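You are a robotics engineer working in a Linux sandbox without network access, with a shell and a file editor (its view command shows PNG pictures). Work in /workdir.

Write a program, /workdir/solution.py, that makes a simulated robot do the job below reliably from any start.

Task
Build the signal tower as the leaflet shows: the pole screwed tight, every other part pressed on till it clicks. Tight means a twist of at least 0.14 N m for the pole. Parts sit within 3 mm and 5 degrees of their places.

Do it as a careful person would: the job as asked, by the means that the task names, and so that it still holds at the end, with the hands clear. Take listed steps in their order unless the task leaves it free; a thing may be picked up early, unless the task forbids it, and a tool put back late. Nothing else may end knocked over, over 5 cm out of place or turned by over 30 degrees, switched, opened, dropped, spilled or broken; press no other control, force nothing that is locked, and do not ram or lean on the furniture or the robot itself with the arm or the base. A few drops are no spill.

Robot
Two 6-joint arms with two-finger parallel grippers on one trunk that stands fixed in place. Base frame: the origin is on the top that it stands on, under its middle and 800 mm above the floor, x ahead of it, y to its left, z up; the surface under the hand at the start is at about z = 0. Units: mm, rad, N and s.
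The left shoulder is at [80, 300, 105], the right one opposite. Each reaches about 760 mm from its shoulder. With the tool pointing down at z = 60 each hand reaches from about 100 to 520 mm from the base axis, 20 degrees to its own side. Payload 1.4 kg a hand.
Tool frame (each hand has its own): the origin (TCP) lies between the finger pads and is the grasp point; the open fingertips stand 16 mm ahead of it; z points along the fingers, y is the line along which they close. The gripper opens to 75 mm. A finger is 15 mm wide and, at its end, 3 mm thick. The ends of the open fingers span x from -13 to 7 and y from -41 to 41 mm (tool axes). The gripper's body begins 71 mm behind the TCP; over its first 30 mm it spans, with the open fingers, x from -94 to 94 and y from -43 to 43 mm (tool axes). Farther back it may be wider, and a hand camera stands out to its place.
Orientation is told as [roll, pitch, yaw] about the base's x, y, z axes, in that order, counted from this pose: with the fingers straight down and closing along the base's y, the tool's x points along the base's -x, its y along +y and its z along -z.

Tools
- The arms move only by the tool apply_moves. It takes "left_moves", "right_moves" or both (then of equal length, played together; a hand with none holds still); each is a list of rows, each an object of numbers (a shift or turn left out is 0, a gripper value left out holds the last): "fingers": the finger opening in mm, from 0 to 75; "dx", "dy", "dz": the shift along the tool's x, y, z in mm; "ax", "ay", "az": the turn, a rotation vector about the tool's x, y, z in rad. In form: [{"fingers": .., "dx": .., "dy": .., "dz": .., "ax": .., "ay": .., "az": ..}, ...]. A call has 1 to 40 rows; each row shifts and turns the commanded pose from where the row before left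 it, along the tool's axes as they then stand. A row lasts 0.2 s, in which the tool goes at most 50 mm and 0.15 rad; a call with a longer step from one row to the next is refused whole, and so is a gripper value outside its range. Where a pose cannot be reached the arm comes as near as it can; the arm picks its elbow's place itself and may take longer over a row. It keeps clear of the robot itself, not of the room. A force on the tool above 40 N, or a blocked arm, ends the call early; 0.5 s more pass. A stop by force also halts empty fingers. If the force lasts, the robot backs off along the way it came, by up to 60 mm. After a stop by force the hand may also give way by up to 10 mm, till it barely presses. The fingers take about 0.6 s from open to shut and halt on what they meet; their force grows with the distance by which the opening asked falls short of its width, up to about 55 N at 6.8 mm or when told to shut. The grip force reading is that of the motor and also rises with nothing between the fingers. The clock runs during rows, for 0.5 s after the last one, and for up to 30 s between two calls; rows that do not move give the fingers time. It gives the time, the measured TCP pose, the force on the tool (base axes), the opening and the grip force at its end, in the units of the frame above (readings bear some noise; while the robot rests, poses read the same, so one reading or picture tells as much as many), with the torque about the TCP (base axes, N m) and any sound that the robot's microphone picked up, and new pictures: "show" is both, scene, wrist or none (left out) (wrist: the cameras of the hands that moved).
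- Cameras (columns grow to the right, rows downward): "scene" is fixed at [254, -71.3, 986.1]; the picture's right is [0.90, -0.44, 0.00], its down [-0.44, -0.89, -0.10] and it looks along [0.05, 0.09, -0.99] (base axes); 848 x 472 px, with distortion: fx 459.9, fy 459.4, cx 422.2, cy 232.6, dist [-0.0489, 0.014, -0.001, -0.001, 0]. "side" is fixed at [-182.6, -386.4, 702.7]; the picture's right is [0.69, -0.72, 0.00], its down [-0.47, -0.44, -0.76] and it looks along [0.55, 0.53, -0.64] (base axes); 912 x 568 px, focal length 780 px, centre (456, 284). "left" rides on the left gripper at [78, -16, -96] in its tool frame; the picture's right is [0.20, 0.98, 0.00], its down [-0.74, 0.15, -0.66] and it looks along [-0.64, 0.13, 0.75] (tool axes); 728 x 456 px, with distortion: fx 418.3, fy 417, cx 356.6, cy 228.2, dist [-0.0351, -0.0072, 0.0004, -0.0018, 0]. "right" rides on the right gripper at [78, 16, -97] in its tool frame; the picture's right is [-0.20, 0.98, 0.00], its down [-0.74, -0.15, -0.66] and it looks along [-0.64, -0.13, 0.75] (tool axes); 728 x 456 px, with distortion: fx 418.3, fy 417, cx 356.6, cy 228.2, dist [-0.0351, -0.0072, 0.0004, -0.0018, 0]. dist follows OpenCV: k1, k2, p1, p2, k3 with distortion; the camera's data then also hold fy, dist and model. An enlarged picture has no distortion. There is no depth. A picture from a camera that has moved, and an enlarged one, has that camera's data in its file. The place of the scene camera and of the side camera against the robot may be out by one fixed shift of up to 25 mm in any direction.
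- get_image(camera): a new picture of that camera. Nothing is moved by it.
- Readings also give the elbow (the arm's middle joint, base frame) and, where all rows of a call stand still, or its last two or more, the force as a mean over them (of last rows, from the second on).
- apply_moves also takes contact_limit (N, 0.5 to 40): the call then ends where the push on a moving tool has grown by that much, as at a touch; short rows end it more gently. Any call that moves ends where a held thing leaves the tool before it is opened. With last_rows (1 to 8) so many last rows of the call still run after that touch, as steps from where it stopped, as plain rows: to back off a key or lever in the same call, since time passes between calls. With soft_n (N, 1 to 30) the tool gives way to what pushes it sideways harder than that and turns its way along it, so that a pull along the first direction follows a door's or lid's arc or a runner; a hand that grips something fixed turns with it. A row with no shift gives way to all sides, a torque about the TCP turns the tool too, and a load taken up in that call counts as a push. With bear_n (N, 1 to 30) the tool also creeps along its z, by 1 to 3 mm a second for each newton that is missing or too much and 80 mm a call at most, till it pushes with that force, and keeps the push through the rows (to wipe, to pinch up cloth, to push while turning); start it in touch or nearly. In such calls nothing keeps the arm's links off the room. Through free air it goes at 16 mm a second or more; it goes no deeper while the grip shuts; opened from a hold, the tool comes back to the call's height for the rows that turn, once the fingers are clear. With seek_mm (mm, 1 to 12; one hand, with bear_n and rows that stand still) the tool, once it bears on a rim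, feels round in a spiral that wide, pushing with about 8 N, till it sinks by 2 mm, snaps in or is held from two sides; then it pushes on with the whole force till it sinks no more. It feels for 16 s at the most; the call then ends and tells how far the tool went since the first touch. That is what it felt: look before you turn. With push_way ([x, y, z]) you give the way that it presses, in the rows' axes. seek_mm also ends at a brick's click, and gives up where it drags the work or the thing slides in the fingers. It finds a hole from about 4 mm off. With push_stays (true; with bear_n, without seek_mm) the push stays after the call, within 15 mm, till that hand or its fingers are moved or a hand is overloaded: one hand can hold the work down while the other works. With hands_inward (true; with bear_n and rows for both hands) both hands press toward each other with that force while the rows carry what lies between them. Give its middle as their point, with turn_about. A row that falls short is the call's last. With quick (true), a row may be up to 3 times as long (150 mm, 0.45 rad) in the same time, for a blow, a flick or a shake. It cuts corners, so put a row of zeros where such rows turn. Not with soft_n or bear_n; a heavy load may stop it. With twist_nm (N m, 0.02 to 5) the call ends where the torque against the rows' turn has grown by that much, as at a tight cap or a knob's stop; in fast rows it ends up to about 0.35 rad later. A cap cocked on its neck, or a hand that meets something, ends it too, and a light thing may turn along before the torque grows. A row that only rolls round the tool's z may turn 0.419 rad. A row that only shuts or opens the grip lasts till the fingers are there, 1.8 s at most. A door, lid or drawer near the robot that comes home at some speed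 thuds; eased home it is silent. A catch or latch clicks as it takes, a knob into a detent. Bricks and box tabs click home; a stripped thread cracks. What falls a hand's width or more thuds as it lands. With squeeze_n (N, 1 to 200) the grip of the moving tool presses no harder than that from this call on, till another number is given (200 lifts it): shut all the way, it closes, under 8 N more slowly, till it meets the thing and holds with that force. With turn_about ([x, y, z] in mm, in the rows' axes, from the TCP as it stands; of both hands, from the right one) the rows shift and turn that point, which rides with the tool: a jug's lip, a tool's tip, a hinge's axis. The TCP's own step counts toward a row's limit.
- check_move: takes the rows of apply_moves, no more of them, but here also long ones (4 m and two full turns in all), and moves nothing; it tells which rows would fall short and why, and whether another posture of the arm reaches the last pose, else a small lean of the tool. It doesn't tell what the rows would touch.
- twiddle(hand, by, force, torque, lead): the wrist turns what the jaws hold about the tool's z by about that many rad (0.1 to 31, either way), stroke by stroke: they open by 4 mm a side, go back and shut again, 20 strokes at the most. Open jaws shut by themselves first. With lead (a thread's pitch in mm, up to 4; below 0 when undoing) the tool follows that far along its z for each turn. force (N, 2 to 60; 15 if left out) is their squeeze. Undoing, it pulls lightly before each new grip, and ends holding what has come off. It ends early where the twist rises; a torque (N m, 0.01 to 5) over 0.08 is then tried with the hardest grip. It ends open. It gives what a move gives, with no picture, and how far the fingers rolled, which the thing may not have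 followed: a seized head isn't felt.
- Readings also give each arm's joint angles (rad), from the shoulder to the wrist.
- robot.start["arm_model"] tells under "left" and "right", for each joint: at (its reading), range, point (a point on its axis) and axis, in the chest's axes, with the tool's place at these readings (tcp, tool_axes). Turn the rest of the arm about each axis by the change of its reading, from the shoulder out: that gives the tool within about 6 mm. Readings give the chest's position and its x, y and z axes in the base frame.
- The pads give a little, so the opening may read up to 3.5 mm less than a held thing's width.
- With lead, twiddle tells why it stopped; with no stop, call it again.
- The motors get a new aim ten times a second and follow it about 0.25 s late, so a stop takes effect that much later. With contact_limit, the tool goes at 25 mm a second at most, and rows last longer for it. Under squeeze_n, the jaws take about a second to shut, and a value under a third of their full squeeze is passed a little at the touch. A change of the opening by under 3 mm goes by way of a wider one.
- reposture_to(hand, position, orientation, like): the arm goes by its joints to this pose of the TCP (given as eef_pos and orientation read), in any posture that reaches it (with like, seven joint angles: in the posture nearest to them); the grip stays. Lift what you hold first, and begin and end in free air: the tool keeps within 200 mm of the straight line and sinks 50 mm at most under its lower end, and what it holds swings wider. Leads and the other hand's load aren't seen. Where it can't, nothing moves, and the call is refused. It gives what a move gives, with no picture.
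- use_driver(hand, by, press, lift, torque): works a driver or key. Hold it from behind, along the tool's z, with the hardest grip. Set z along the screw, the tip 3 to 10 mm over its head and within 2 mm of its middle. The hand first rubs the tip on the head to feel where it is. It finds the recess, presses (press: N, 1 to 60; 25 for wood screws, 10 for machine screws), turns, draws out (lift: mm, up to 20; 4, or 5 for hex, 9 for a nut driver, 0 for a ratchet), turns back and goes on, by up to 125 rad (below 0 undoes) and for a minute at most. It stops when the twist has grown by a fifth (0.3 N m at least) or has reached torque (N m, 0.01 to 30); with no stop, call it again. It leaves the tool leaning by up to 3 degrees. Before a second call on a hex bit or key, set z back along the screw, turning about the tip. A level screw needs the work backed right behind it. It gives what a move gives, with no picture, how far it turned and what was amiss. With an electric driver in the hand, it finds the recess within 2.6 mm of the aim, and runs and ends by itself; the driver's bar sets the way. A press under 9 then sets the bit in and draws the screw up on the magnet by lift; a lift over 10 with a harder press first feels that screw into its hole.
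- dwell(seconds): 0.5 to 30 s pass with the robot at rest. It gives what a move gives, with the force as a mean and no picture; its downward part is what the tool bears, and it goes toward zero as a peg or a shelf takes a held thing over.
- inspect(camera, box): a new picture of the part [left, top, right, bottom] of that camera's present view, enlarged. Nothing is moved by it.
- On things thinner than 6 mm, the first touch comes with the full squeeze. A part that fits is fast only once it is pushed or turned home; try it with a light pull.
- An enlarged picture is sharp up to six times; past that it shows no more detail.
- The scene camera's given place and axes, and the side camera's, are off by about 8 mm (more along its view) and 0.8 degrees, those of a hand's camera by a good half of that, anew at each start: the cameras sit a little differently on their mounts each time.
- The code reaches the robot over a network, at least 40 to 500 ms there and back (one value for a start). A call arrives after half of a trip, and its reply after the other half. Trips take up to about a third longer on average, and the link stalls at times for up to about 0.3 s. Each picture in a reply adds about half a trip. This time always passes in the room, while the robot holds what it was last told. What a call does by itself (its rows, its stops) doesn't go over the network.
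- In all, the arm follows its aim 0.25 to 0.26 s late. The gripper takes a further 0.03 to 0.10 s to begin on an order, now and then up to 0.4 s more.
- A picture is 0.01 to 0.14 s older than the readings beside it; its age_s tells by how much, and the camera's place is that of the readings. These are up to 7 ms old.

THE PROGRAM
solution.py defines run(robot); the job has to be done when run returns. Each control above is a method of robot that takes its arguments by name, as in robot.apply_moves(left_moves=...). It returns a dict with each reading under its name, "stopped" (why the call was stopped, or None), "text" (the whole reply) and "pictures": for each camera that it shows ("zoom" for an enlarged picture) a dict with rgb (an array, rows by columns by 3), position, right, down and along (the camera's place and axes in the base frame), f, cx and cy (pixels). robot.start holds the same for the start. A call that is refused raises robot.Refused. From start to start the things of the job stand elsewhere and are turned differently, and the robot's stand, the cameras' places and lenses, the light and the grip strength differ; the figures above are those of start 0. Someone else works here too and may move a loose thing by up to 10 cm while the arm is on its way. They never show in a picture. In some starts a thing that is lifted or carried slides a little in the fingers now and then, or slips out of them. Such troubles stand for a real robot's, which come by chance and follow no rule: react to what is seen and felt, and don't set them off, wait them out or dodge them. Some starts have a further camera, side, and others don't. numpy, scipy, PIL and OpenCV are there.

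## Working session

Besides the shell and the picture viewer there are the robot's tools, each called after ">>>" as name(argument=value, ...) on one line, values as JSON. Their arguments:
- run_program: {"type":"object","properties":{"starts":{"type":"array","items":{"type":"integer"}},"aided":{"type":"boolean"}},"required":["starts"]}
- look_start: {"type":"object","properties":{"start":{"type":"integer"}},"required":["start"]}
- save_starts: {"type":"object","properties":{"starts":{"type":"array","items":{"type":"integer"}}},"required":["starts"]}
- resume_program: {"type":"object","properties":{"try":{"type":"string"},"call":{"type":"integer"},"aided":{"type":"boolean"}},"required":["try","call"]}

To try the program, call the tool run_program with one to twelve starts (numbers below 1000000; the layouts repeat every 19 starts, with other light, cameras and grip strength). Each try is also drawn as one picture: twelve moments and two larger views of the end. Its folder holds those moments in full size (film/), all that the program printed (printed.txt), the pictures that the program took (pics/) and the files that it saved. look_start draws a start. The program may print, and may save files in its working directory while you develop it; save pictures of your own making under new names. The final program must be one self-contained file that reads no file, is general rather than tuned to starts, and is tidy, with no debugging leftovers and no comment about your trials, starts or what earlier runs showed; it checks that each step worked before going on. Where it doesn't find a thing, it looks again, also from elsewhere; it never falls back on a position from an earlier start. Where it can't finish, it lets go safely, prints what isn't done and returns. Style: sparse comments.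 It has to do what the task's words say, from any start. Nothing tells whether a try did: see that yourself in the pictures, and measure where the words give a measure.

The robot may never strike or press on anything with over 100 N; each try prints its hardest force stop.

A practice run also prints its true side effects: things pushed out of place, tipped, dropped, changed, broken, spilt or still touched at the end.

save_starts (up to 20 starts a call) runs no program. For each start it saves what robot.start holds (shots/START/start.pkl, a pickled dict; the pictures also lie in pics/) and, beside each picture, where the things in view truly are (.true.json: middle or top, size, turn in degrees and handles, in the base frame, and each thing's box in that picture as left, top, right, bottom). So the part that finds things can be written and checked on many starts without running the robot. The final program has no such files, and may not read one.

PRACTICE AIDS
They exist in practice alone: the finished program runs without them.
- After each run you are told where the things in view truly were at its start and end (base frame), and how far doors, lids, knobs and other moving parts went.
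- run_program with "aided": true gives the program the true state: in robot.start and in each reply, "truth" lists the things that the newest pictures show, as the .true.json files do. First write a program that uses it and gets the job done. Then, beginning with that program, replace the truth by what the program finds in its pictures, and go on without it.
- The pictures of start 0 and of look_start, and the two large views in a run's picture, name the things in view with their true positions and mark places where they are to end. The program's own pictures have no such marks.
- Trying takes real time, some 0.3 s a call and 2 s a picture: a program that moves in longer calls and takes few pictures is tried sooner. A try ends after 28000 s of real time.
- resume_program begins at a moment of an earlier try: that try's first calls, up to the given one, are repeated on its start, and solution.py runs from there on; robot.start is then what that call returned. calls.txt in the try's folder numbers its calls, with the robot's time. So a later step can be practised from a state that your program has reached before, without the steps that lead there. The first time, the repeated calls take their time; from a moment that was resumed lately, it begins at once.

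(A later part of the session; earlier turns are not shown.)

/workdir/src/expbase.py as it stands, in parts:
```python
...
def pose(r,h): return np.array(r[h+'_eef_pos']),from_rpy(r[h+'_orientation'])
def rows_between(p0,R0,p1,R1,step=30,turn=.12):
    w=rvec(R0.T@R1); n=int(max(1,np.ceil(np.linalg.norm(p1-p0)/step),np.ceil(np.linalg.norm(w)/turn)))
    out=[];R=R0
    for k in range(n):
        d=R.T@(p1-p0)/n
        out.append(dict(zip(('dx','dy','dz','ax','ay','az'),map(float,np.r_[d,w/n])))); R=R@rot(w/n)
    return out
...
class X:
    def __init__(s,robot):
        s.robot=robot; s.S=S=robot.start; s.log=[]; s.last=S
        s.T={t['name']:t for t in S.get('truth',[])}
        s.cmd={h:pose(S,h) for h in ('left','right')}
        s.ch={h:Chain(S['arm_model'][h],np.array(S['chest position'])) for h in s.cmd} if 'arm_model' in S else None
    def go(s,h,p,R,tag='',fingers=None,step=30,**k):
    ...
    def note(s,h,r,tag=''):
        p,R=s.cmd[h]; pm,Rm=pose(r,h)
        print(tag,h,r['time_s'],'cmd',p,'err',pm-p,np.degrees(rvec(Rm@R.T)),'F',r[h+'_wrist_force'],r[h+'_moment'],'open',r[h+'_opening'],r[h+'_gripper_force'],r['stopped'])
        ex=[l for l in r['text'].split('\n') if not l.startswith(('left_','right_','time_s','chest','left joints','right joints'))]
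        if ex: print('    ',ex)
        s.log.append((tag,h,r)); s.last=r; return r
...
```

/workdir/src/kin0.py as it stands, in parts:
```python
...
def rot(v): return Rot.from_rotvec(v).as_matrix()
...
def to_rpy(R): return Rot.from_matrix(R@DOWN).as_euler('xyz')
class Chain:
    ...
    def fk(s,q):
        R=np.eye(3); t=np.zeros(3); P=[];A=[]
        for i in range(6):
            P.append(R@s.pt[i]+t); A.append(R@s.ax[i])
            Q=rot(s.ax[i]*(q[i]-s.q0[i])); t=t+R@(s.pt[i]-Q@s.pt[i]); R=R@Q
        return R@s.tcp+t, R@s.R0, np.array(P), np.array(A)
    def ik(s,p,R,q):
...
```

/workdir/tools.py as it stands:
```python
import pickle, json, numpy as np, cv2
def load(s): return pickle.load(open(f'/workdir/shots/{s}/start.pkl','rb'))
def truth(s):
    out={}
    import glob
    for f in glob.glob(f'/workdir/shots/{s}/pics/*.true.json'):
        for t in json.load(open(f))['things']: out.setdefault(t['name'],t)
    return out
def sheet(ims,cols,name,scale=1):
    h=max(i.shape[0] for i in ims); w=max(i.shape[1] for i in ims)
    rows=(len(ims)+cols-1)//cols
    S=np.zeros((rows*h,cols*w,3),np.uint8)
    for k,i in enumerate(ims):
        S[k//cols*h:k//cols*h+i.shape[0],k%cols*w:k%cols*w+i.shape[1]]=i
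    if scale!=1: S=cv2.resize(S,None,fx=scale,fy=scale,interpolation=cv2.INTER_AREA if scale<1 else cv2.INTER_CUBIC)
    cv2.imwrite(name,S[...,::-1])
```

View /workdir/v/a.png

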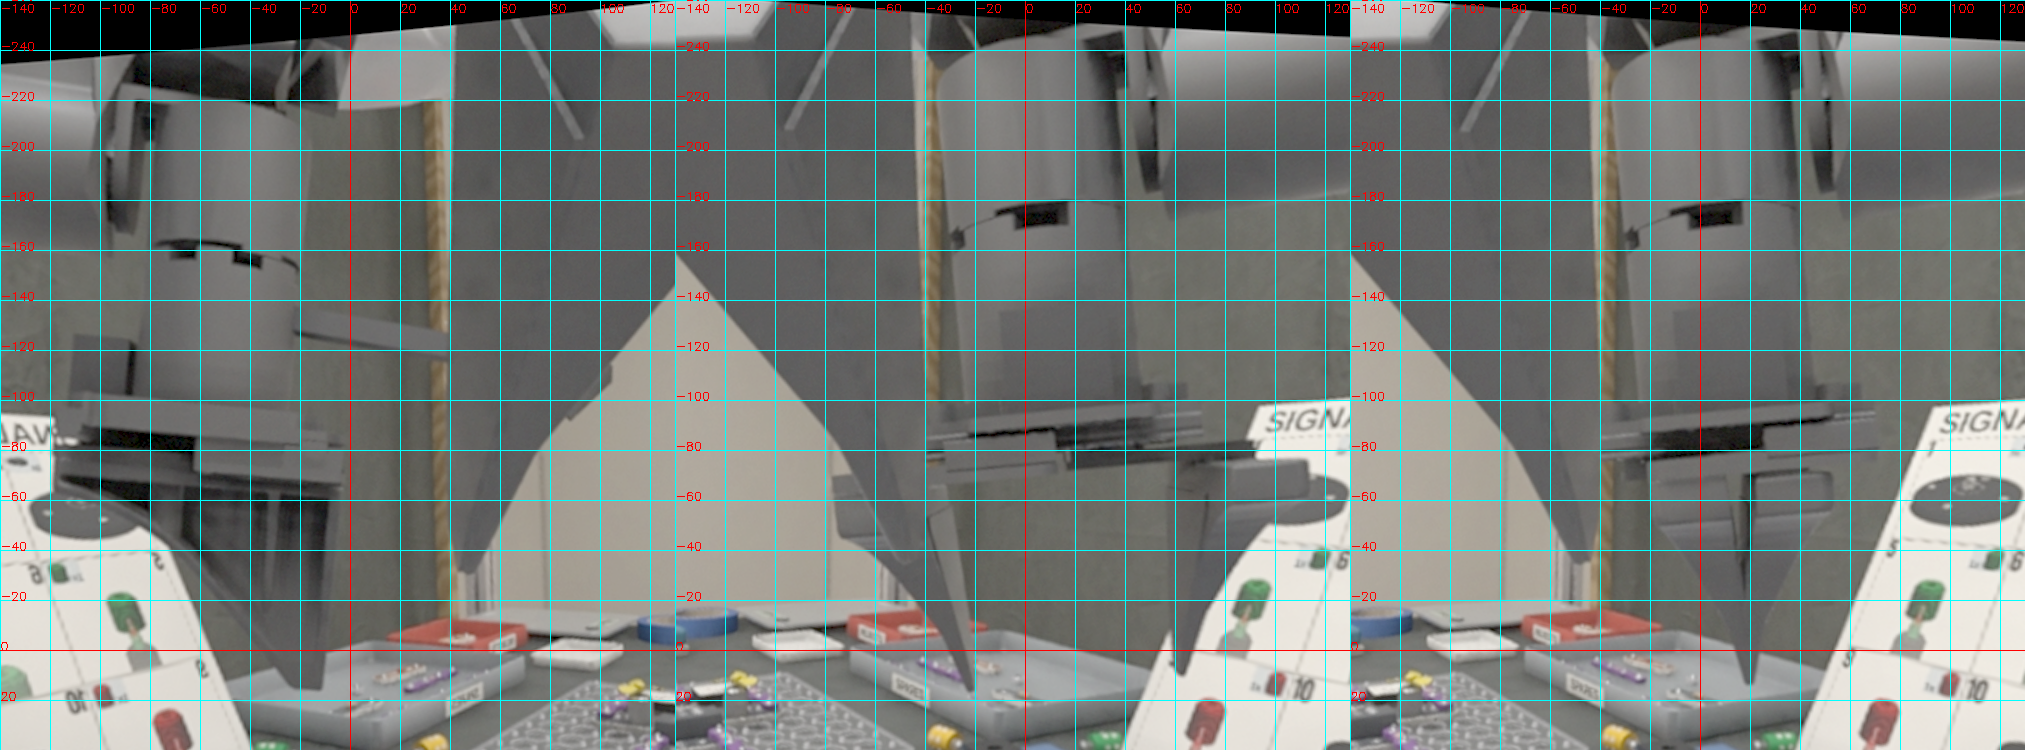

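```bash
cd /workdir
cat > src/vis0.py <<'E'
import cv2
def unit(v):
    return v / np.linalg.norm(v, axis=-1, keepdims=True)

def frame_of(axis):
    x = unit(np.cross([0., 1, 0] if abs(axis[1]) < .9 else [1., 0, 0], axis))
    return np.array([x, np.cross(axis, x), axis]).T

class Shape:
    """A body of revolution: outline (radius, height) from bottom to top, and the circles that show on it."""
    def __init__(self, outline, circles):
        self.outline = np.array(outline, float)
        self.circles = np.array(circles, float)
        self.radius, self.height = self.outline.max(0)
        d = unit(np.diff(self.outline, axis=0))
        self.normals = np.c_[d[:, 1], -d[:, 0]]

    def inside(self, X, margin=0.):
        z = X[..., 2]
        r = np.interp(z, self.outline[:, 1], self.outline[:, 0])
        return (z > -margin) & (z < self.height + margin) & (np.hypot(X[..., 0], X[..., 1]) < r + margin)

    def edges(self, eye, step):
        """Points and tangents of the edges seen from eye, in the shape's own frame."""
        rho, phi0 = np.hypot(eye[0], eye[1]), np.arctan2(eye[1], eye[0])
        X, T = [], []
        def ring(r, z, keep):
            n = max(12, int(2 * np.pi * r / step))
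            a = phi0 + (np.arange(n) + .5) * 2 * np.pi / n
            a = a[keep(rho * np.cos(a - phi0) - r, eye[2] - z)]
            X.append(np.c_[r * np.cos(a), r * np.sin(a), np.full(len(a), z)])
            T.append(np.c_[-np.sin(a), np.cos(a), np.zeros(len(a))])
        for (r, z), a, b in zip(self.outline[1:-1], self.normals[:-1], self.normals[1:]):
            if a[0] * b[1] - a[1] * b[0] > 0:
                ring(r, z, lambda u, v: (a[0] * u + a[1] * v) * (b[0] * u + b[1] * v) < 0)
        for r, z, lo, hi in self.circles:
            ring(r, z, lambda u, v: np.minimum(*[np.cos(k) * u + np.sin(k) * v for k in np.radians([lo, hi])]) > .05 * np.hypot(u, v))
        for p, q, n in zip(self.outline[:-1], self.outline[1:], self.normals):
            count = int(np.linalg.norm(q - p) / step + .3)
            c = (p[0] - n[1] * (eye[2] - p[1]) / n[0]) / rho if n[0] > .3 else 2
            if count and abs(c) < 1:
                s = p + np.outer((np.arange(count) + .5) / count, q - p)
                for a in phi0 + np.arccos(c) * np.array([-1, 1]):
                    X.append(np.c_[s[:, 0] * np.cos(a), s[:, 0] * np.sin(a), s[:, 1]])
                    T.append(np.tile([-n[1] * np.cos(a), -n[1] * np.sin(a), n[0]], (count, 1)))
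        X, T = np.vstack(X), np.vstack(T)
        rays = X[:, None] + unit(eye - X)[:, None] * np.geomspace(1.5, 2.5 * self.radius + self.height, 14)[:, None]
        seen = ~self.inside(rays, -.25).any(1)
        return X[seen], T[seen]

class View:
    def __init__(self, pic):
        self.rgb = pic['rgb']
        u, _, v = np.linalg.svd(np.array([pic['right'], pic['down'], pic['along']]).T)
        self.R, self.t = u @ v, np.array(pic['position'], float)
        self.f = np.array([pic['f'], pic.get('fy', pic['f'])]); self.c = np.array([pic['cx'], pic['cy']])
        if pic.get('dist') is not None and np.any(pic['dist']):
            K = np.array([[self.f[0], 0, self.c[0]], [0, self.f[1], self.c[1]], [0, 0, 1]])
            self.rgb = cv2.undistort(self.rgb, K, np.array(pic['dist'], float))
        self.tone = cv2.GaussianBlur(np.sqrt(self.rgb.astype(np.float32) + 10), (0, 0), .8)
    def project(self, X):
        c = (X - self.t) @ self.R
        return self.f * c[..., :2] / np.maximum(c[..., 2:], 1) + self.c
    def scale(self, X):
        return self.f[0] / max((X - self.t) @ self.R[:, 2], 1)
    def snap(self, u, n, reach):
        """Offset along n from u to the best edge, and that edge's strength."""
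        s = np.arange(-np.ceil(reach) - 1, np.ceil(reach) + 1.01, .5)
        t = np.c_[-n[:, 1], n[:, 0]]
        line = 0
        for k in (-1.5, 0, 1.5):
            m = ((u + k * t)[:, None] + n[:, None] * s[:, None]).astype(np.float32)
            line = line + cv2.remap(self.tone, m, None, cv2.INTER_LINEAR, borderMode=cv2.BORDER_REPLICATE) / 3
        g = np.linalg.norm(line[:, 2:] - line[:, :-2], axis=2); s = s[1:-1]
        peak = (g[:, 1:-1] >= g[:, 2:]) & (g[:, 1:-1] > g[:, :-2])
        worth = peak * g[:, 1:-1] / (g[:, 1:-1] + .4) * np.exp(-.5 * (s[1:-1] / (.8 * reach)) ** 2)
        i = np.arange(len(u)); j = worth.argmax(1) + 1
        a, b, c = g[i, j - 1], g[i, j], g[i, j + 1]
        return s[j] + .25 * (a - c) / np.minimum(a - 2 * b + c, -1e-6) * peak[i, j - 1], b * peak[i, j - 1]
    def holds(self, u, margin=4):
        return (u > margin).all(-1) & (u < np.array(self.rgb.shape[1::-1]) - margin).all(-1)

def outline(view, shape, p, F, step):
    X, T = shape.edges((view.t - p) @ F, step)
    X, T = X @ F.T + p, T @ F.T
    u = view.project(X); d = unit(view.project(X + .1 * T) - u + 1e-9)
    ok = view.holds(u)
    return X[ok], u[ok], np.c_[-d[ok, 1], d[ok, 0]]

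def fit(view, shape, p, F, reaches=(3, 2, 1.3, .8, .5, .4, .3, .3)):
    k = view.scale(p)
    for reach in reaches:
        X, u, n = outline(view, shape, p, F, max(.7, 4 / k))
        px = max(reach * k, 1.5)
        off, g = view.snap(u, n, px)
        c = (X - view.t) @ view.R
        a = np.c_[n * view.f, -(n * view.f * c[:, :2]).sum(1) / c[:, 2]] / c[:, 2:] @ view.R.T
        mid = p + F[:, 2] * shape.height / 2
        J = np.c_[a, np.cross(X - mid, a) @ F[:, :2]]
        x = np.zeros(5)
        for _ in range(5):
            w = g ** 2 / (g ** 2 + .15 ** 2) / (1 + ((off - J @ x) / (.35 * px)) ** 2)
            x = np.linalg.solve((J.T * w) @ J + np.diag([.05, .05, .05, 50, 50]) * px ** 2, J.T @ (w * off))
        F = rot(F[:, :2] @ x[3:]) @ F; p = mid + x[:3] - F[:, 2] * shape.height / 2
    return p, F, np.mean((g > .1) & (abs(off) < 1))
def draw(view,shape,p,F,im=None,col=(0,255,255),z=1):
    im=cv2.resize(view.rgb,None,fx=z,fy=z,interpolation=cv2.INTER_CUBIC) if im is None else im
    for u in outline(view,shape,p,F,max(.7,6/view.scale(p)/z))[1]:
        x,y=np.round((u+.5)*z-.5).astype(int); im[y:y+2,x:x+2]=col
    return im
E
cat > an3.py <<'E'
exec(open('src/kin0.py').read()); exec(open('src/vis0.py').read())
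from tools import *
from scipy.optimize import least_squares
np.set_printoptions(precision=2,suppress=True,linewidth=180)
SH={
'foot':Shape([(0,0),(60,0),(60,13),(58.5,14.5),(13,22),(6,22),(6,33),(5,34),(0,34)],[(5.3,34,40,90)]),
'pole':Shape([(0,0),(12.5,0),(12.5,49.5),(12,50),(9,50),(9,60.5),(7.5,62),(0,62)],[(12.5,14,0,0),(12.3,49.8,0,90),(7.5,62,45,90),(12.5,0,-90,0),(6.5,0,-90,-90)]),
'terminal':Shape([(0,0),(25,0),(25,31),(24,32),(22,32),(22,36.5),(20.5,38),(0,38)],[(8,38,90,90),(5.5,38,90,90),(22,36.5,0,45),(25,31,0,45)]),
'lens':Shape([(0,0),(24.5,0),(24.5,41),(23.5,42),(22,42),(22,46.5),(20.5,48),(0,48)],[(8,48,90,90),(5.5,48,90,90),(24.5,0,-90,0)]),
'lamp':Shape([(0,0),(3,0),(4,1),(4,9),(8,9),(8,30),(7,31),(0,31)],[(7.7,30.7,0,90),(8,9,-90,0)]),
'cover':Shape([(0,0),(25,0),(25,15),(24.4,16.4),(23,17),(0,17)],[(24.4,16.4,0,90)])}
def kind(n): return next(k for k in SH if k in n)
if __name__=='__main__':
  S,log=pickle.load(open('runs/004_start9/log.pkl','rb'))
  T={t['name']:t for t in S['truth']}
  Z=[(t,h,r) for t,h,r in log if 'zoom' in r['pictures']]
  ims=[];out=[]
  for name,h,r in [Z[i] for i in (0,1,2,3,4,5,6,7,8,9,11,13)]:
    v=View(r['pictures']['zoom']); sh=SH[kind(name)]; t=T[name]; c=np.array(t['centre']); k=v.scale(c)
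    gx=cv2.Sobel(v.tone,-1,1,0)/8; gy=cv2.Sobel(v.tone,-1,0,1)/8
    A=np.dstack([(gx*gx-gy*gy).sum(2),2*(gx*gy).sum(2)]); A/=((gx*gx+gy*gy).sum(2)+.01)[...,None]; A=cv2.GaussianBlur(A,(0,0),.5*k)
    best=[]
    for yaw in (np.arange(0,360,10) if t['tilt']>5 else [0]):
        ax=rot([0,0,np.radians(yaw)])@rot([0,np.radians(t['tilt']),0])[:,2]; F=frame_of(ax); p=c-ax*sh.height/2
        X,u,n=outline(v,sh,p,F,1.5); K=np.zeros(A.shape,np.float32); ui=np.round(u).astype(int)
        K[ui[:,1],ui[:,0]]=np.c_[n[:,0]**2-n[:,1]**2,2*n[:,0]*n[:,1]]/len(u)
        m=170; C=cv2.matchTemplate(cv2.copyMakeBorder(A,m,m,m,m,0),K,cv2.TM_CCORR); _,mx,_,loc=cv2.minMaxLoc(C)
        best.append((mx,p+v.R[:,:2]@(np.array(loc)-m)/k,F))
    res=[fit(v,sh,p,F,(2,2,1.5,1.3,1,.8,.5,.5,.4,.4,.3,.3)) for _,p,F in sorted(best,key=lambda b:-b[0])[:4]]
    p,F,sc=max(res,key=lambda b:b[2]); print(name,h,p+F[:,2]*sh.height/2-c,F[:,2],sc,k); out.append((name,v,p,F))
    # unroll onto the axial plane that faces the camera
    mid=p+F[:,2]*sh.height/2; e=unit(np.cross(F[:,2],v.t-mid)); 
    im=draw(v,sh,p,F); u=v.project(mid).astype(int); w=int(k*np.hypot(sh.radius,sh.height/2)*1.1)
    im=cv2.copyMakeBorder(im,400,400,400,400,0)[u[1]+400-w:u[1]+400+w,u[0]+400-w:u[0]+400+w]
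    ims.append(cv2.resize(im,(450,450),interpolation=cv2.INTER_CUBIC))
  sheet(ims,4,'v/a.png')
E
python3 an3.py
```

```text
terminal unit left [  1.41   2.35 -12.96] [-0.    0.02  1.  ] 0.46963562753036436 4.440010598993394
top cover left [  2.66   0.12 -14.52] [0.06 0.   1.  ] 0.5878378378378378 4.730444835773666
red plug-in lamp left [-5.41  9.2  -5.65] [0.04 0.01 1.  ] 0.6804123711340206 7.447500822821935
tower foot left [  1.69  13.22 -14.27] [ 0.09 -0.04  1.  ] 0.9366197183098591 2.948832706485717
yellow plug-in lamp left [-1.92 -3.01 -7.31] [-0.23  0.97  0.03] 0.5773809523809523 7.433621466527838
green lens right [-0.86 -2.06  4.27] [0.02 0.03 1.  ] 0.6082191780821918 4.456465215492473
yellow lens right [ 7.01 -3.42  8.92] [-0.82  0.57 -0.05] 0.6006600660066007 4.569086212661376
red lens right [ 1.52 -4.51  5.77] [0.02 0.28 0.96] 0.5956284153005464 4.470919643703724
pole side [  8.27 -16.05  -6.26] [-1.    0.07 -0.01] 0.8254364089775561 4.7342739430509475
pole scene [ 10.09 -13.84  -9.89] [-1.    0.08 -0.01] 0.8518518518518519 3.913955607603857
yellow lens scene [  9.3  -15.09  -7.84] [-0.83  0.55 -0.02] 0.6978851963746223 3.9260499954128076
green plug-in lamp scene [  2.03 -18.59  11.12] [ 0.94 -0.34 -0.01] 0.6691176470588235 3.934886217099033
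```

View /workdir/v/a.png

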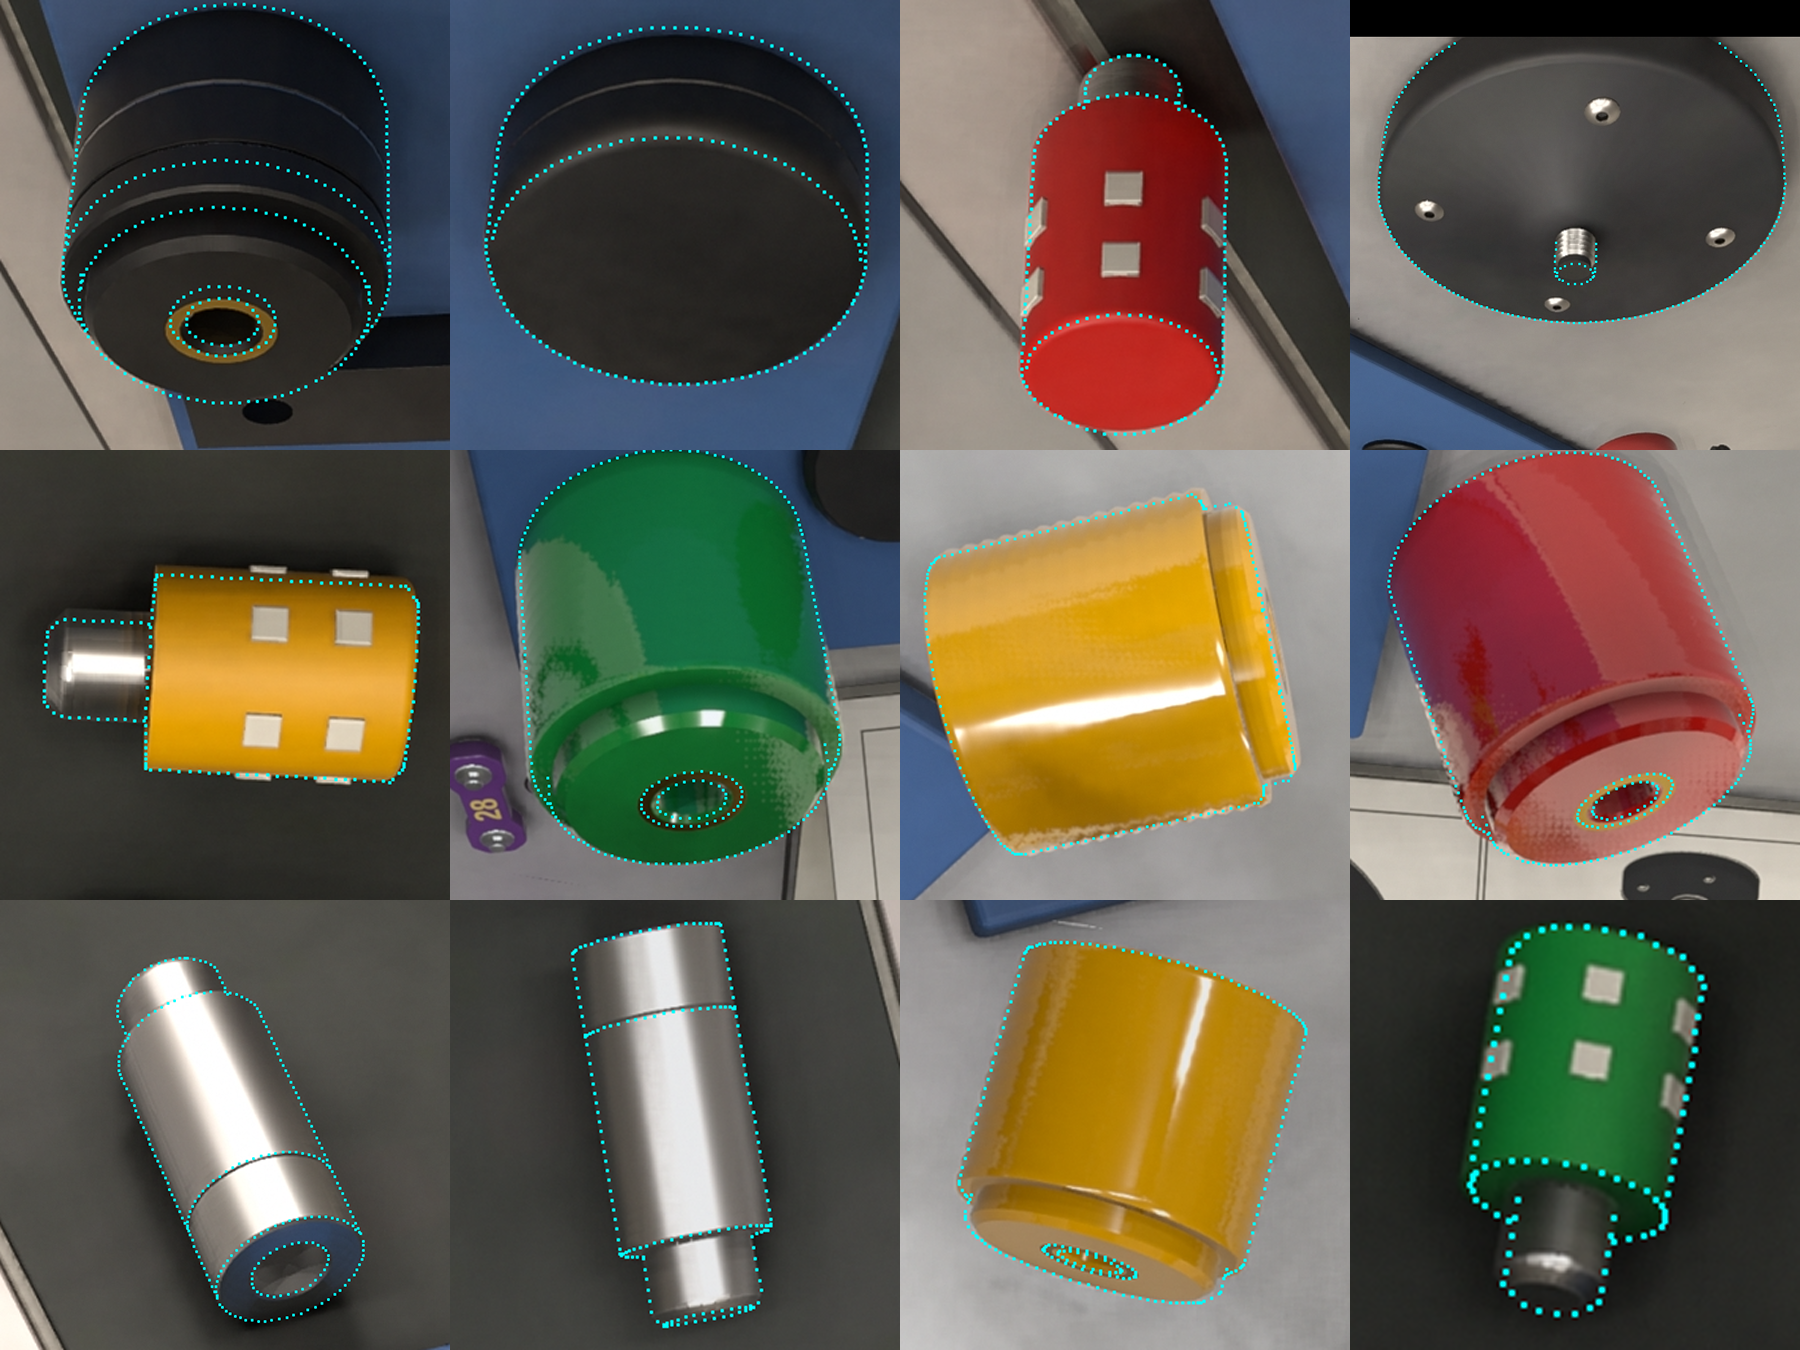

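```bash
cd /workdir; cat > an4.py <<'E'
from an3 import *
S,log=pickle.load(open('runs/003_start11/log.pkl','rb'))
V=[r for h,p,R,r in log if r['pictures']]
O=pickle.load(open('v/O.pkl','rb'))
foot=np.array([319,33,0.])
views=[View(r['pictures']['left']) for r in V]
def screws(r,z,yaw): 
    a=yaw+np.arange(4)*np.pi/2; return foot+np.c_[r*np.cos(a),r*np.sin(a),np.full(4,z)]
def mk(x): return Shape([(0,0),(60,0),(60,x[0]-1.5),(59.5,x[0]-.4),(58,x[0]+.2),(x[2],x[1]),(x[2],33),(x[2]-1,34),(0,34)],[(x[2]-.7,34,40,90)])
poses=[]
for v,o in zip(views,O):
    P=V[0]['pictures']['left']; K=np.array([[P['f'],0,P['cx']],[0,P['fy'],P['cy']],[0,0,1]])
    o=cv2.undistortPoints(o[:,None],K,np.array(P['dist'],float),P=K)[:,0]
    X=screws(45,17,np.radians(96))-foot
    s=least_squares(lambda x:np.r_[(v.project(foot+x[:3]+X@rot(x[3:]).T)-o).ravel(),x[3:]*30],np.zeros(6))
    poses.append((foot+s.x[:3],rot(s.x[3:])))
for h in (12,13,14,15,16):
  for z2 in (20,22,24):
    sh=mk([h,z2,6]); R=[fit(v,sh,*p,(4,3,3,2,1.5,1,1,.7,.7)) for v,p in zip(views,poses)]
    print(h,z2,np.mean([r[2] for r in R]).round(3),end=' | ')
  print()
sh=mk([14,22,6]); R=[fit(v,sh,*p,(4,3,3,2,1.5,1,1,.7,.7)) for v,p in zip(views,poses)]
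ims=[]
for v,(p,F,sc),r in zip(views,R,V):
    print(p-foot,np.degrees(np.cross(F[:,2],[0,0,1])),sc)
    ims.append(draw(v,sh,p,F,z=2)[:470,420:1020])
sheet(ims[:6],3,'v/a.png')
pickle.dump(R,open('v/R.pkl','wb'))
E
python3 an4.py
```

```text
12 20 0.889 | 12 22 0.892 | 12 24 0.891 | 
13 20 0.897 | 13 22 0.9 | 13 24 0.901 | 
14 20 0.911 | 14 22 0.917 | 14 24 0.921 | 
15 20 0.927 | 15 22 0.935 | 15 24 0.938 | 
16 20 0.948 | 16 22 0.954 | 16 24 0.959 | 
[-5.37 -2.07  0.18] [ 3.05 -1.85  0.  ] 0.9540816326530612
[-5.7  -3.43 -0.5 ] [ 2.85 -2.93  0.  ] 0.8936170212765957
[-5.8  -5.99 -0.31] [ 3.03 -2.86  0.  ] 0.9137055837563451
[-4.18 -0.12  0.72] [ 3.02 -2.63  0.  ] 0.8979591836734694
[-7.9  -6.35 -0.29] [ 3.05 -2.94  0.  ] 0.8785046728971962
[-6.39  0.85  1.44] [ 2.68 -2.38  0.  ] 0.9081632653061225
[-5.38 -1.45 -0.3 ] [ 2.77 -2.56  0.  ] 0.9086021505376344
[-3.83 -3.55  0.74] [ 3.05 -2.8   0.  ] 0.9296482412060302
[-4.96 -4.14  0.06] [ 3.13 -2.96  0.  ] 0.946524064171123
[-4.92  0.54 -0.02] [ 2.76 -2.21  0.  ] 0.9381443298969072
```

View /workdir/v/a.png

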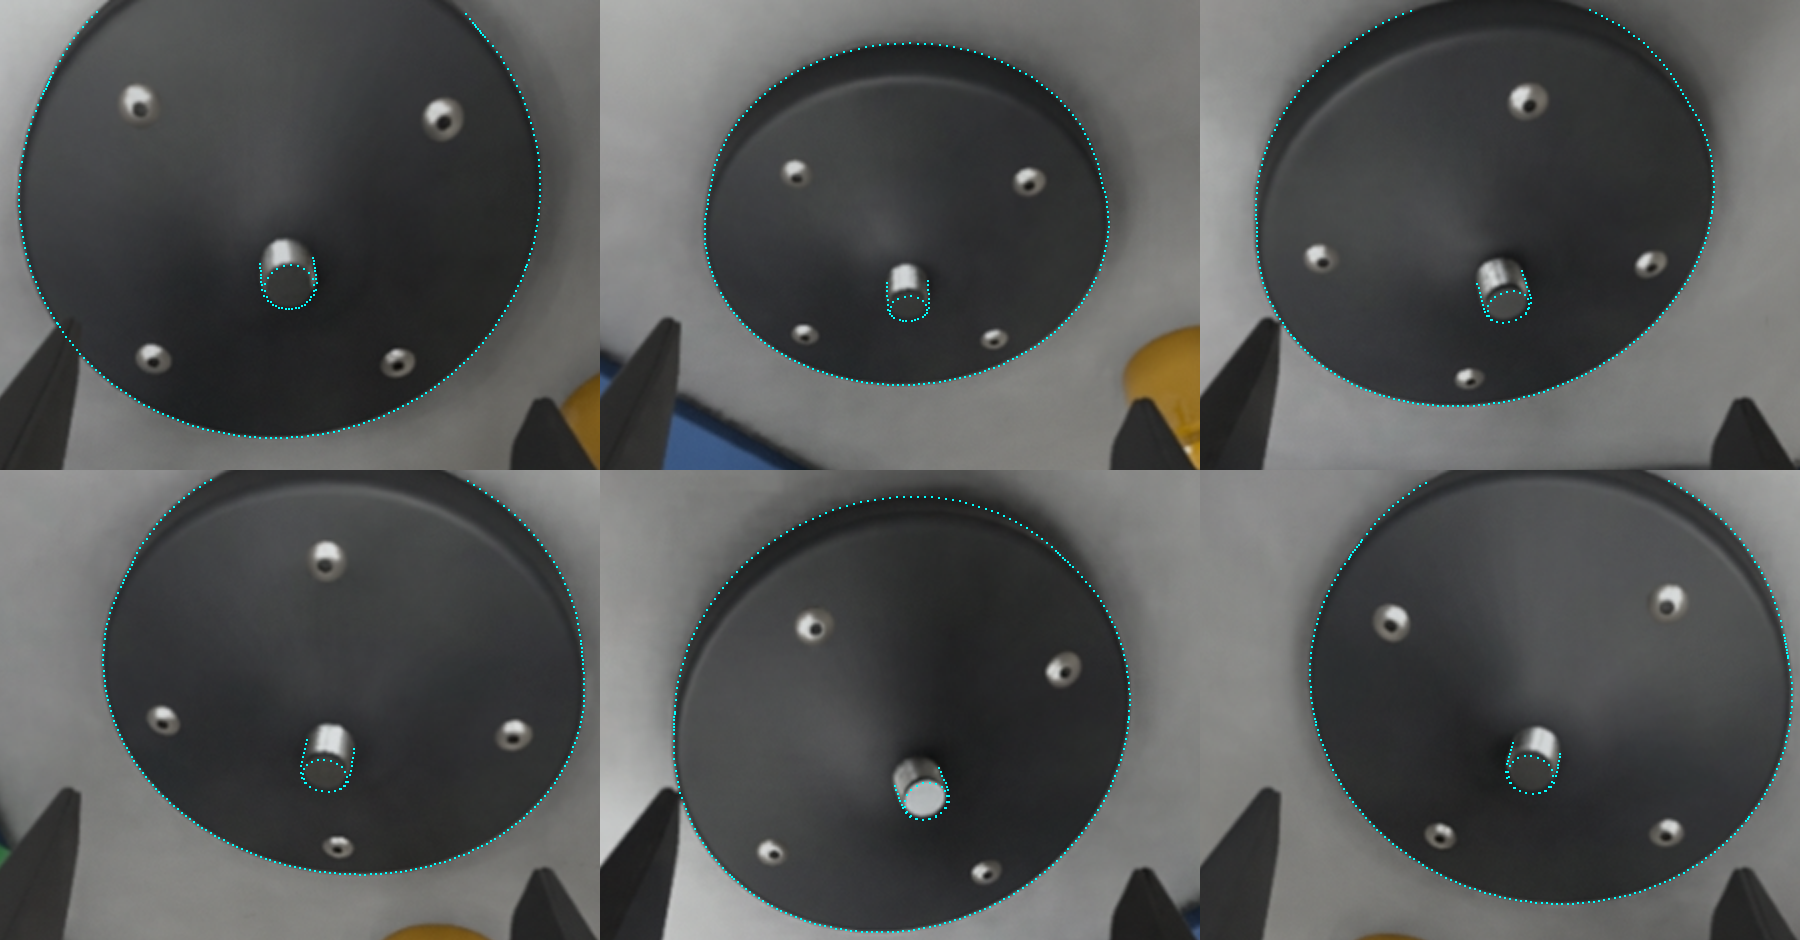

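```bash
cd /workdir; cat > an5.py <<'E'
from an3 import *
S,log=pickle.load(open('runs/003_start11/log.pkl','rb'))
V=[r for h,p,R,r in log if r['pictures']]
views=[View(r['pictures']['left']) for r in V]
poses=[r[:2] for r in pickle.load(open('v/R.pkl','rb'))]
def shape_fit(mk,x,views,poses,names,its=6,reach=(1.2,.8,.6,.5,.4,.4)):
    """Gauss-Newton over the shape's measures and all poses"""
    x=np.array(x,float)
    for it in range(its):
        sh=mk(x); poses=[fit(v,sh,p,F,(reach[it],)*2)[:2] for v,(p,F) in zip(views,poses)]
        H=np.eye(len(x))*3.; b=np.zeros(len(x)); rr=[]
        for v,(p,F) in zip(views,poses):
            k=v.scale(p); step=max(.5,3/k); X,u,n=outline(v,sh,p,F,step); px=max(reach[it]*k,1.5); off,g=v.snap(u,n,px)
            c=(X-v.t)@v.R; a=np.c_[n*v.f,-(n*v.f*c[:,:2]).sum(1)/c[:,2]]/c[:,2:]@v.R.T
            J=np.c_[a,np.cross(X-p,a)@F[:,:2]]; D=[]
            for j in range(len(x)):
                X2,u2,n2=outline(v,mk(x+.1*np.eye(len(x))[j]),p,F,step/4)
                d=np.linalg.norm(X[:,None]-X2[None],axis=2); i=d.argmin(1)
                D.append(np.where(d.min(1)<step/6+.2,((u2[i]-u)*n).sum(1)/.1,0))
            D=np.array(D).T; w=g**2/(g**2+.15**2)/(1+(off/(.35*px))**2)
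            Pj=np.linalg.solve((J.T*w)@J+1e-6*np.eye(5),(J.T*w)); D=D-J@(Pj@D); o=off-J@(Pj@off)
            H+=(D.T*w)@D; b+=D.T@(w*o); rr.append(np.median(abs(off))/k)
        x+=np.linalg.solve(H,b)
    print(dict(zip(names,x.round(2))),np.round(rr,3))
    return mk(x),poses
if __name__=='__main__':
  def mk(x): return Shape([(0,0),(60,0),(60,x[0]-2),(59.4,x[0]-.6),(58,x[0]),(x[2],x[1]),(x[2],33),(x[2]-1,34),(0,34)],[(x[3],34,40,90),(x[2],x[1],0,80)])
  sh,poses=shape_fit(mk,[16,21,6,5.2],views,poses,'rim cone stud top'.split())
  ch=Chain(S['arm_model']['left'],np.array(S['chest position']))
  def res(x):
    e=[]
    for r,v,(p,F) in zip(V,views,poses):
        q=np.array(r['left_joint angles'])[[0,1,3,4,5,6]]
        p0,R0,_,_=ch.fk(q); p1,R1,_,_=ch.fk(q+x[:6]); D=R1@R0.T
        Rc=D@v.R@rot(x[6:9]); tc=p1+D@(v.t-p0)+Rc@x[9:12]
        pw=tc+Rc@v.R.T@(p-v.t); aw=Rc@v.R.T@F[:,2]
        e.append(np.r_[(pw-[319,33,0])/.5,np.degrees(aw[:2])/.25])
    return np.r_[np.concatenate(e),x[:6]/.05,x[6:9]/.008,x[9:12]/4]
  s=least_squares(res,np.zeros(12)); print(np.degrees(s.x[:9]),s.x[9:]); print(s.fun[:50].reshape(-1,5)*[.5,.5,.5,.25,.25])
  C=np.sqrt(np.diag(np.linalg.inv(s.jac.T@s.jac))); print(np.degrees(C[:9]),C[9:])
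E
python3 an5.py
```

```text
{'rim': np.float64(15.92), 'cone': np.float64(19.57), 'stud': np.float64(5.79), 'top': np.float64(5.09)} [0.06 0.1  0.09 0.1  0.08 0.07 0.09 0.07 0.12 0.05]
[ 1.56  0.63  0.67 -1.67  3.74 -2.06  0.04 -0.05  0.14] [-2.98  1.68 -7.93]
[[-1.35 -0.25 -1.01 -0.26  0.25]
 [ 0.08 -0.43  0.05  0.3  -0.14]
 [-0.62 -0.52  0.09 -0.19 -0.1 ]
 [ 0.29  0.85  0.1   0.24  0.16]
 [-0.34 -0.33  0.67 -0.43  0.06]
 [ 0.44  0.27 -0.09 -0.15  0.05]
 [-0.33 -1.11  0.01  0.14  0.06]
 [ 1.32  0.77  0.01 -0.   -0.02]
 [-0.09 -0.18  0.96  0.17  0.04]
 [-0.39  1.94 -0.76 -0.1   0.1 ]]
[0.11 0.19 0.26 0.28 0.15 0.65 0.12 0.3  0.34] [1.05 0.83 0.96]
```

```bash
cd /workdir
cat > src/exp3.py <<'E'
def run(robot):
    x=X(robot); H=('left','right'); K=[0,1,3,4,5,6]; D=[]
    qc={h:x.ch[h].ik(*x.cmd[h],np.array(x.S[h+'_joint angles'])[K]) for h in H}
    def path(Q,tag):
        mv={}
        for h in H:
            rows=[]
            for q in Q:
                p,R=x.ch[h].fk(q)[:2]; rows+=rows_between(*x.cmd[h],p,R,50,.15)[:1]; x.cmd[h]=(p,R)
            mv[h+'_moves']=rows
        r=robot.apply_moves(**mv)
        D.append((tag,Q[-1],[x.ch[h].ik(*pose(r,h),Q[-1]) for h in H],r['time_s']))
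        return r
    q0=np.array([0.1,.35,1.3,1.0,1.57,0.])
    for h in H:
        p,R=x.ch[h].fk(q0)[:2]; r=robot.reposture_to(hand=h,position=list(map(float,p)),orientation=list(map(float,to_rpy(R)))); x.cmd[h]=(p,R); x.note(h,r)
    q=q0.copy()
    for sg,n in ((1,10),(-1,14),(1,10)):
        for k in range(n):
            q=q+sg*.003*np.array([1,1,-1,1,1,1]); path([q],'ramp')
    rng=np.random.default_rng(0)
    for k in range(10):
        q1=q0+rng.normal(0,.04,6); path(list(np.linspace(q,q1,4)[1:]),'jump'); q=q1
        A=np.array([.012,.02,.025,.025,.025,.025])*[1,1,-1,1,1,1]
        path([q+A*a for a in (1,-.85,.72,-.6,.5,-.42,.35,-.28,.2,-.12,0)] if k%2 else [q+A*a for a in np.repeat((.8,-.6,.45,-.33,.22,0),2)],'dither%d'%(k%2))
    pickle.dump(D,open('D.pkl','wb'))
E
cat src/kin0.py src/expbase.py src/exp3.py > solution.py
```

```text
(no output)
```

>>> run_program(starts=[3])

```text
start 3: the program ran to its end; ended at 87 s after 56 calls; force stops 0; side effects: none; picture: runs/005_start3/film.png
truly, at the start (base frame, mm): tower foot middle [249.0, -2.0, 17.0], turned 102.0 degrees; pole middle [429.0, 153.0, 43.0], turned 153.0 degrees; terminal unit middle [298.0, 219.0, 31.0], turned 117.0 degrees; green plug-in lamp middle [239.0, 187.0, 28.0], turned 94.0 degrees; green lens middle [404.0, -90.0, 24.0], turned 127.0 degrees; yellow plug-in lamp middle [402.0, 271.0, 28.0], turned 40.0 degrees; yellow lens middle [429.0, 1.0, 24.0], turned 167.0 degrees; red plug-in lamp middle [281.0, 306.0, 8.0], turned 11.0 degrees; red lens middle [349.0, -221.0, 36.0], turned 20.0 degrees; top cover middle [325.0, 135.0, 21.0], turned 35.0 degrees; two-stud link middle [415.0, -340.0, 8.0], turned -34.0 degrees; two-stud link middle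 [442.0, -321.0, 7.0], turned 10.0 degrees; clear spacer middle [340.0, -345.0, 16.0], turned -90.0 degrees; clear spacer middle [340.0, -345.0, 9.0], turned -90.0 degrees; power lead middle [305.0, -300.0, 10.0]; two-stud link middle [433.0, -385.0, 8.0], turned 178.0 degrees
truly, at the end (base frame, mm): tower foot middle [249.0, -2.0, 17.0], turned 102.0 degrees; pole middle [429.0, 153.0, 43.0], turned 153.0 degrees; terminal unit middle [298.0, 219.0, 31.0], turned 117.0 degrees; green plug-in lamp middle [239.0, 187.0, 28.0], turned 94.0 degrees; green lens middle [404.0, -90.0, 24.0], turned 127.0 degrees; yellow plug-in lamp middle [402.0, 271.0, 28.0], turned 40.0 degrees; yellow lens middle [429.0, 1.0, 24.0], turned 167.0 degrees; red plug-in lamp middle [281.0, 306.0, 8.0], turned 11.0 degrees; red lens middle [349.0, -221.0, 36.0], turned 20.0 degrees; top cover middle [325.0, 135.0, 21.0], turned 35.0 degrees; two-stud link middle [505.0, -274.0, 5.0], turned 180.0 degrees; two-stud link middle [442.0, -321.0, 7.0], turned 10.0 degrees; three-stud link middle [594.0, -274.0, 41.0], turned 0.0 degrees; two-stud link middle [415.0, -340.0, 8.0], turned -34.0 degrees; two-stud link middle [512.0, -358.0, 5.0], turned 180.0 degrees; three-stud link middle [475.0, 380.0, 9.0], turned -93.0 degrees
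 left 1.1 cmd [491.78 256.73 160.87] err [ 0.82  0.97 -3.67] [-0.09  0.85  0.26] F [1.6, 0.2, 0.8] [-0.02, 0.01, 0.02] open 75.1 0.0 None
 right 2.4 cmd [ 491.71 -256.25  160.8 ] err [ 0.39 -0.55 -3.8 ] [ 0.12  0.97 -0.29] F [2.9, 0.3, 1.0] [-0.01, 0.03, -0.01] open 75.0 0.0 None
```

```bash
cd /workdir; python3 -c "
import pickle,glob,numpy as np
np.set_printoptions(precision=0,suppress=True,linewidth=180)
D=pickle.load(open(glob.glob('runs/005*/D.pkl')[0],'rb'))
for t,q,(a,b),tm in D: print(t,np.round(1000*(a-q)).astype(int),np.round(1000*(b-q)).astype(int),tm)
"; python3 -c "import matplotlib" 
```

```text
ramp [-5 11 -5  4 -6 -1] [-5 14 -8  8 -7  1] 3.4
ramp [-4 10 -5  3 -6 -4] [ -7  11  -6   5 -10  -2] 4.5
ramp [-7  6  0 -3 -9 -7] [-4  7 -2  1 -6 -5] 5.5
ramp [-6  2  5 -6 -9 -7] [-6  4  1 -2 -9 -7] 6.6
ramp [-5  2  3 -1 -5 -6] [-3  3  2 -2 -4 -5] 7.7
ramp [-4 -4 10 -7 -7 -7] [-6  0  5 -5 -7 -7] 8.7
ramp [ -5  -6  12 -10  -8  -8] [ -8  -3   8  -8  -9 -10] 9.9
ramp [-6 -5  4  0 -8 -7] [-5 -8 13 -5 -5 -6] 11.1
ramp [-4 -7  6 -3 -7 -8] [ -8 -11  16  -8  -8  -8] 12.1
ramp [-2 -8  5  2 -2 -4] [ -3 -14  17 -10  -2  -4] 13.2
ramp [-1 -5  1  4 -2 -3] [ -1 -10  13  -6  -2  -3] 14.3
ramp [ 0 -1 -2  7  1  0] [-1 -7 10 -3  3  0] 15.4
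ramp [ 2 -1 -1  3  3  2] [ 2 -4  7  0  6  3] 16.5
ramp [ 5  2 -4  6  7  6] [ 3 -1  0  4  5  5] 17.6
ramp [ 7  4 -6  8 10  9] [ 5  2 -3  6  4  6] 18.7
ramp [ 5  9 -8  6  5  6] [ 5  4 -5  6  6  9] 19.8
ramp [  8  14 -13  11   7   8] [2 7 0 3 1 5] 20.9
ramp [ 11  14 -13  11  11  12] [ 5  9 -3  6  6  9] 22.0
ramp [  5  15 -11   7   4   6] [ 4 13 -7 10  6  7] 23.1
ramp [  7  18 -14   9   8  10] [ 4 13 -7  5  6  5] 24.1
ramp [ 8 14 -8  4  8  5] [ 7 16 -8  7  9  8] 25.2
ramp [ 8 16 -8  6 11  5] [  6  19 -12  10  10   8] 26.3
ramp [ 6 14 -9  9  9  8] [  4  18 -14  11   5   3] 27.4
ramp [ 8 15 -9 10 13 12] [  5  16 -15  12   8   6] 28.5
ramp [ 5 12 -6  8 10  9] [ 3  9 -1  3  5  3] 29.5
ramp [ 2  8 -1  2  7  6] [2 6 2 1 4 1] 30.6
ramp [ 1  5  2 -1  5  2] [-1  1  7 -5  1 -3] 31.7
ramp [-1  3  4  0  3  0] [-2  1  5  0 -2 -5] 32.8
ramp [-2  0  5 -2  0 -3] [-5 -3 11 -6 -5 -9] 33.9
ramp [-5 -3  9 -5 -3 -6] [-4 -6 14 -9 -6 -3] 34.9
ramp [-5 -6 12 -8 -6 -8] [ -5  -8  16 -12  -8  -4] 36.0
ramp [-6 -8 12 -3 -8 -5] [ -5  -9  12  -5 -10  -6] 37.1
ramp [ -8 -11  15  -7 -10  -6] [-4 -7 13 -8 -6 -6] 38.1
ramp [ -8 -12  15  -7 -14  -8] [ -5 -10  14  -9  -7  -7] 39.2
jump [-1  9 -5  2  3 -6] [ 2 12 -7  0  7 -2] 40.8
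dither0 [ 2  7 -2  4  2 -2] [ 0  4 -1  1  2  0] 44.1
jump [ -5 -13  12   9   4   4] [-5 -7  6 10  3  5] 45.7
dither1 [ 0  2  2 -1  2 -1] [ 0 -2  8 -2  1  0] 48.8
jump [  2  11  16 -11   0   3] [ 2 16  5 -5 -3  5] 50.3
dither0 [-1  6  0  2  0  3] [-1 10 -3  5 -2  0] 53.6
jump [ -9  -7 -16  -2  -1 -10] [ -8 -20  -4  -7   2  -9] 55.1
dither1 [ 0  1  1 -1  2  0] [-1 -5 -1  0  1  0] 58.2
jump [-5 16  6 10 -5  2] [-2 20  8 11 -3  6] 59.7
dither0 [-1 10 -1  3 -2  2] [ 1  4  0  5  1 -2] 63.0
jump [ 3 14 -9 -5 -7 -4] [  4  14 -11  -8  -9  -6] 64.5
dither1 [ 3  8 -1 -1  3  2] [3 5 3 0 2 4] 67.6
jump [-4  5 -7 -8  8 -6] [ -3   3  -3 -13   6  -4] 69.2
dither0 [1 5 2 3 3 4] [ 1  6  0 -2  0  0] 72.4
jump [-1 -8  8 13 -4  0] [-5 -5  3 12 -7 -6] 74.0
dither1 [1 2 2 0 2 0] [ 0 -3  4  1  1  2] 77.2
jump [-4 -6 -3 11  8  7] [-5 -9 -3  9  3  8] 78.6
dither0 [ 1  1 -1  3  1  1] [ 1  7  2  0 -2  2] 81.9
jump [ 3 11 -1 -7  8  5] [  9  10   0 -17  10  10] 83.4
dither1 [1 6 1 0 1 1] [ 2  7  2  0 -2  0] 86.5Traceback (most recent call last):
  File "<string>", line 1, in <module>
    import matplotlib
ModuleNotFoundError: No module named 'matplotlib'
```

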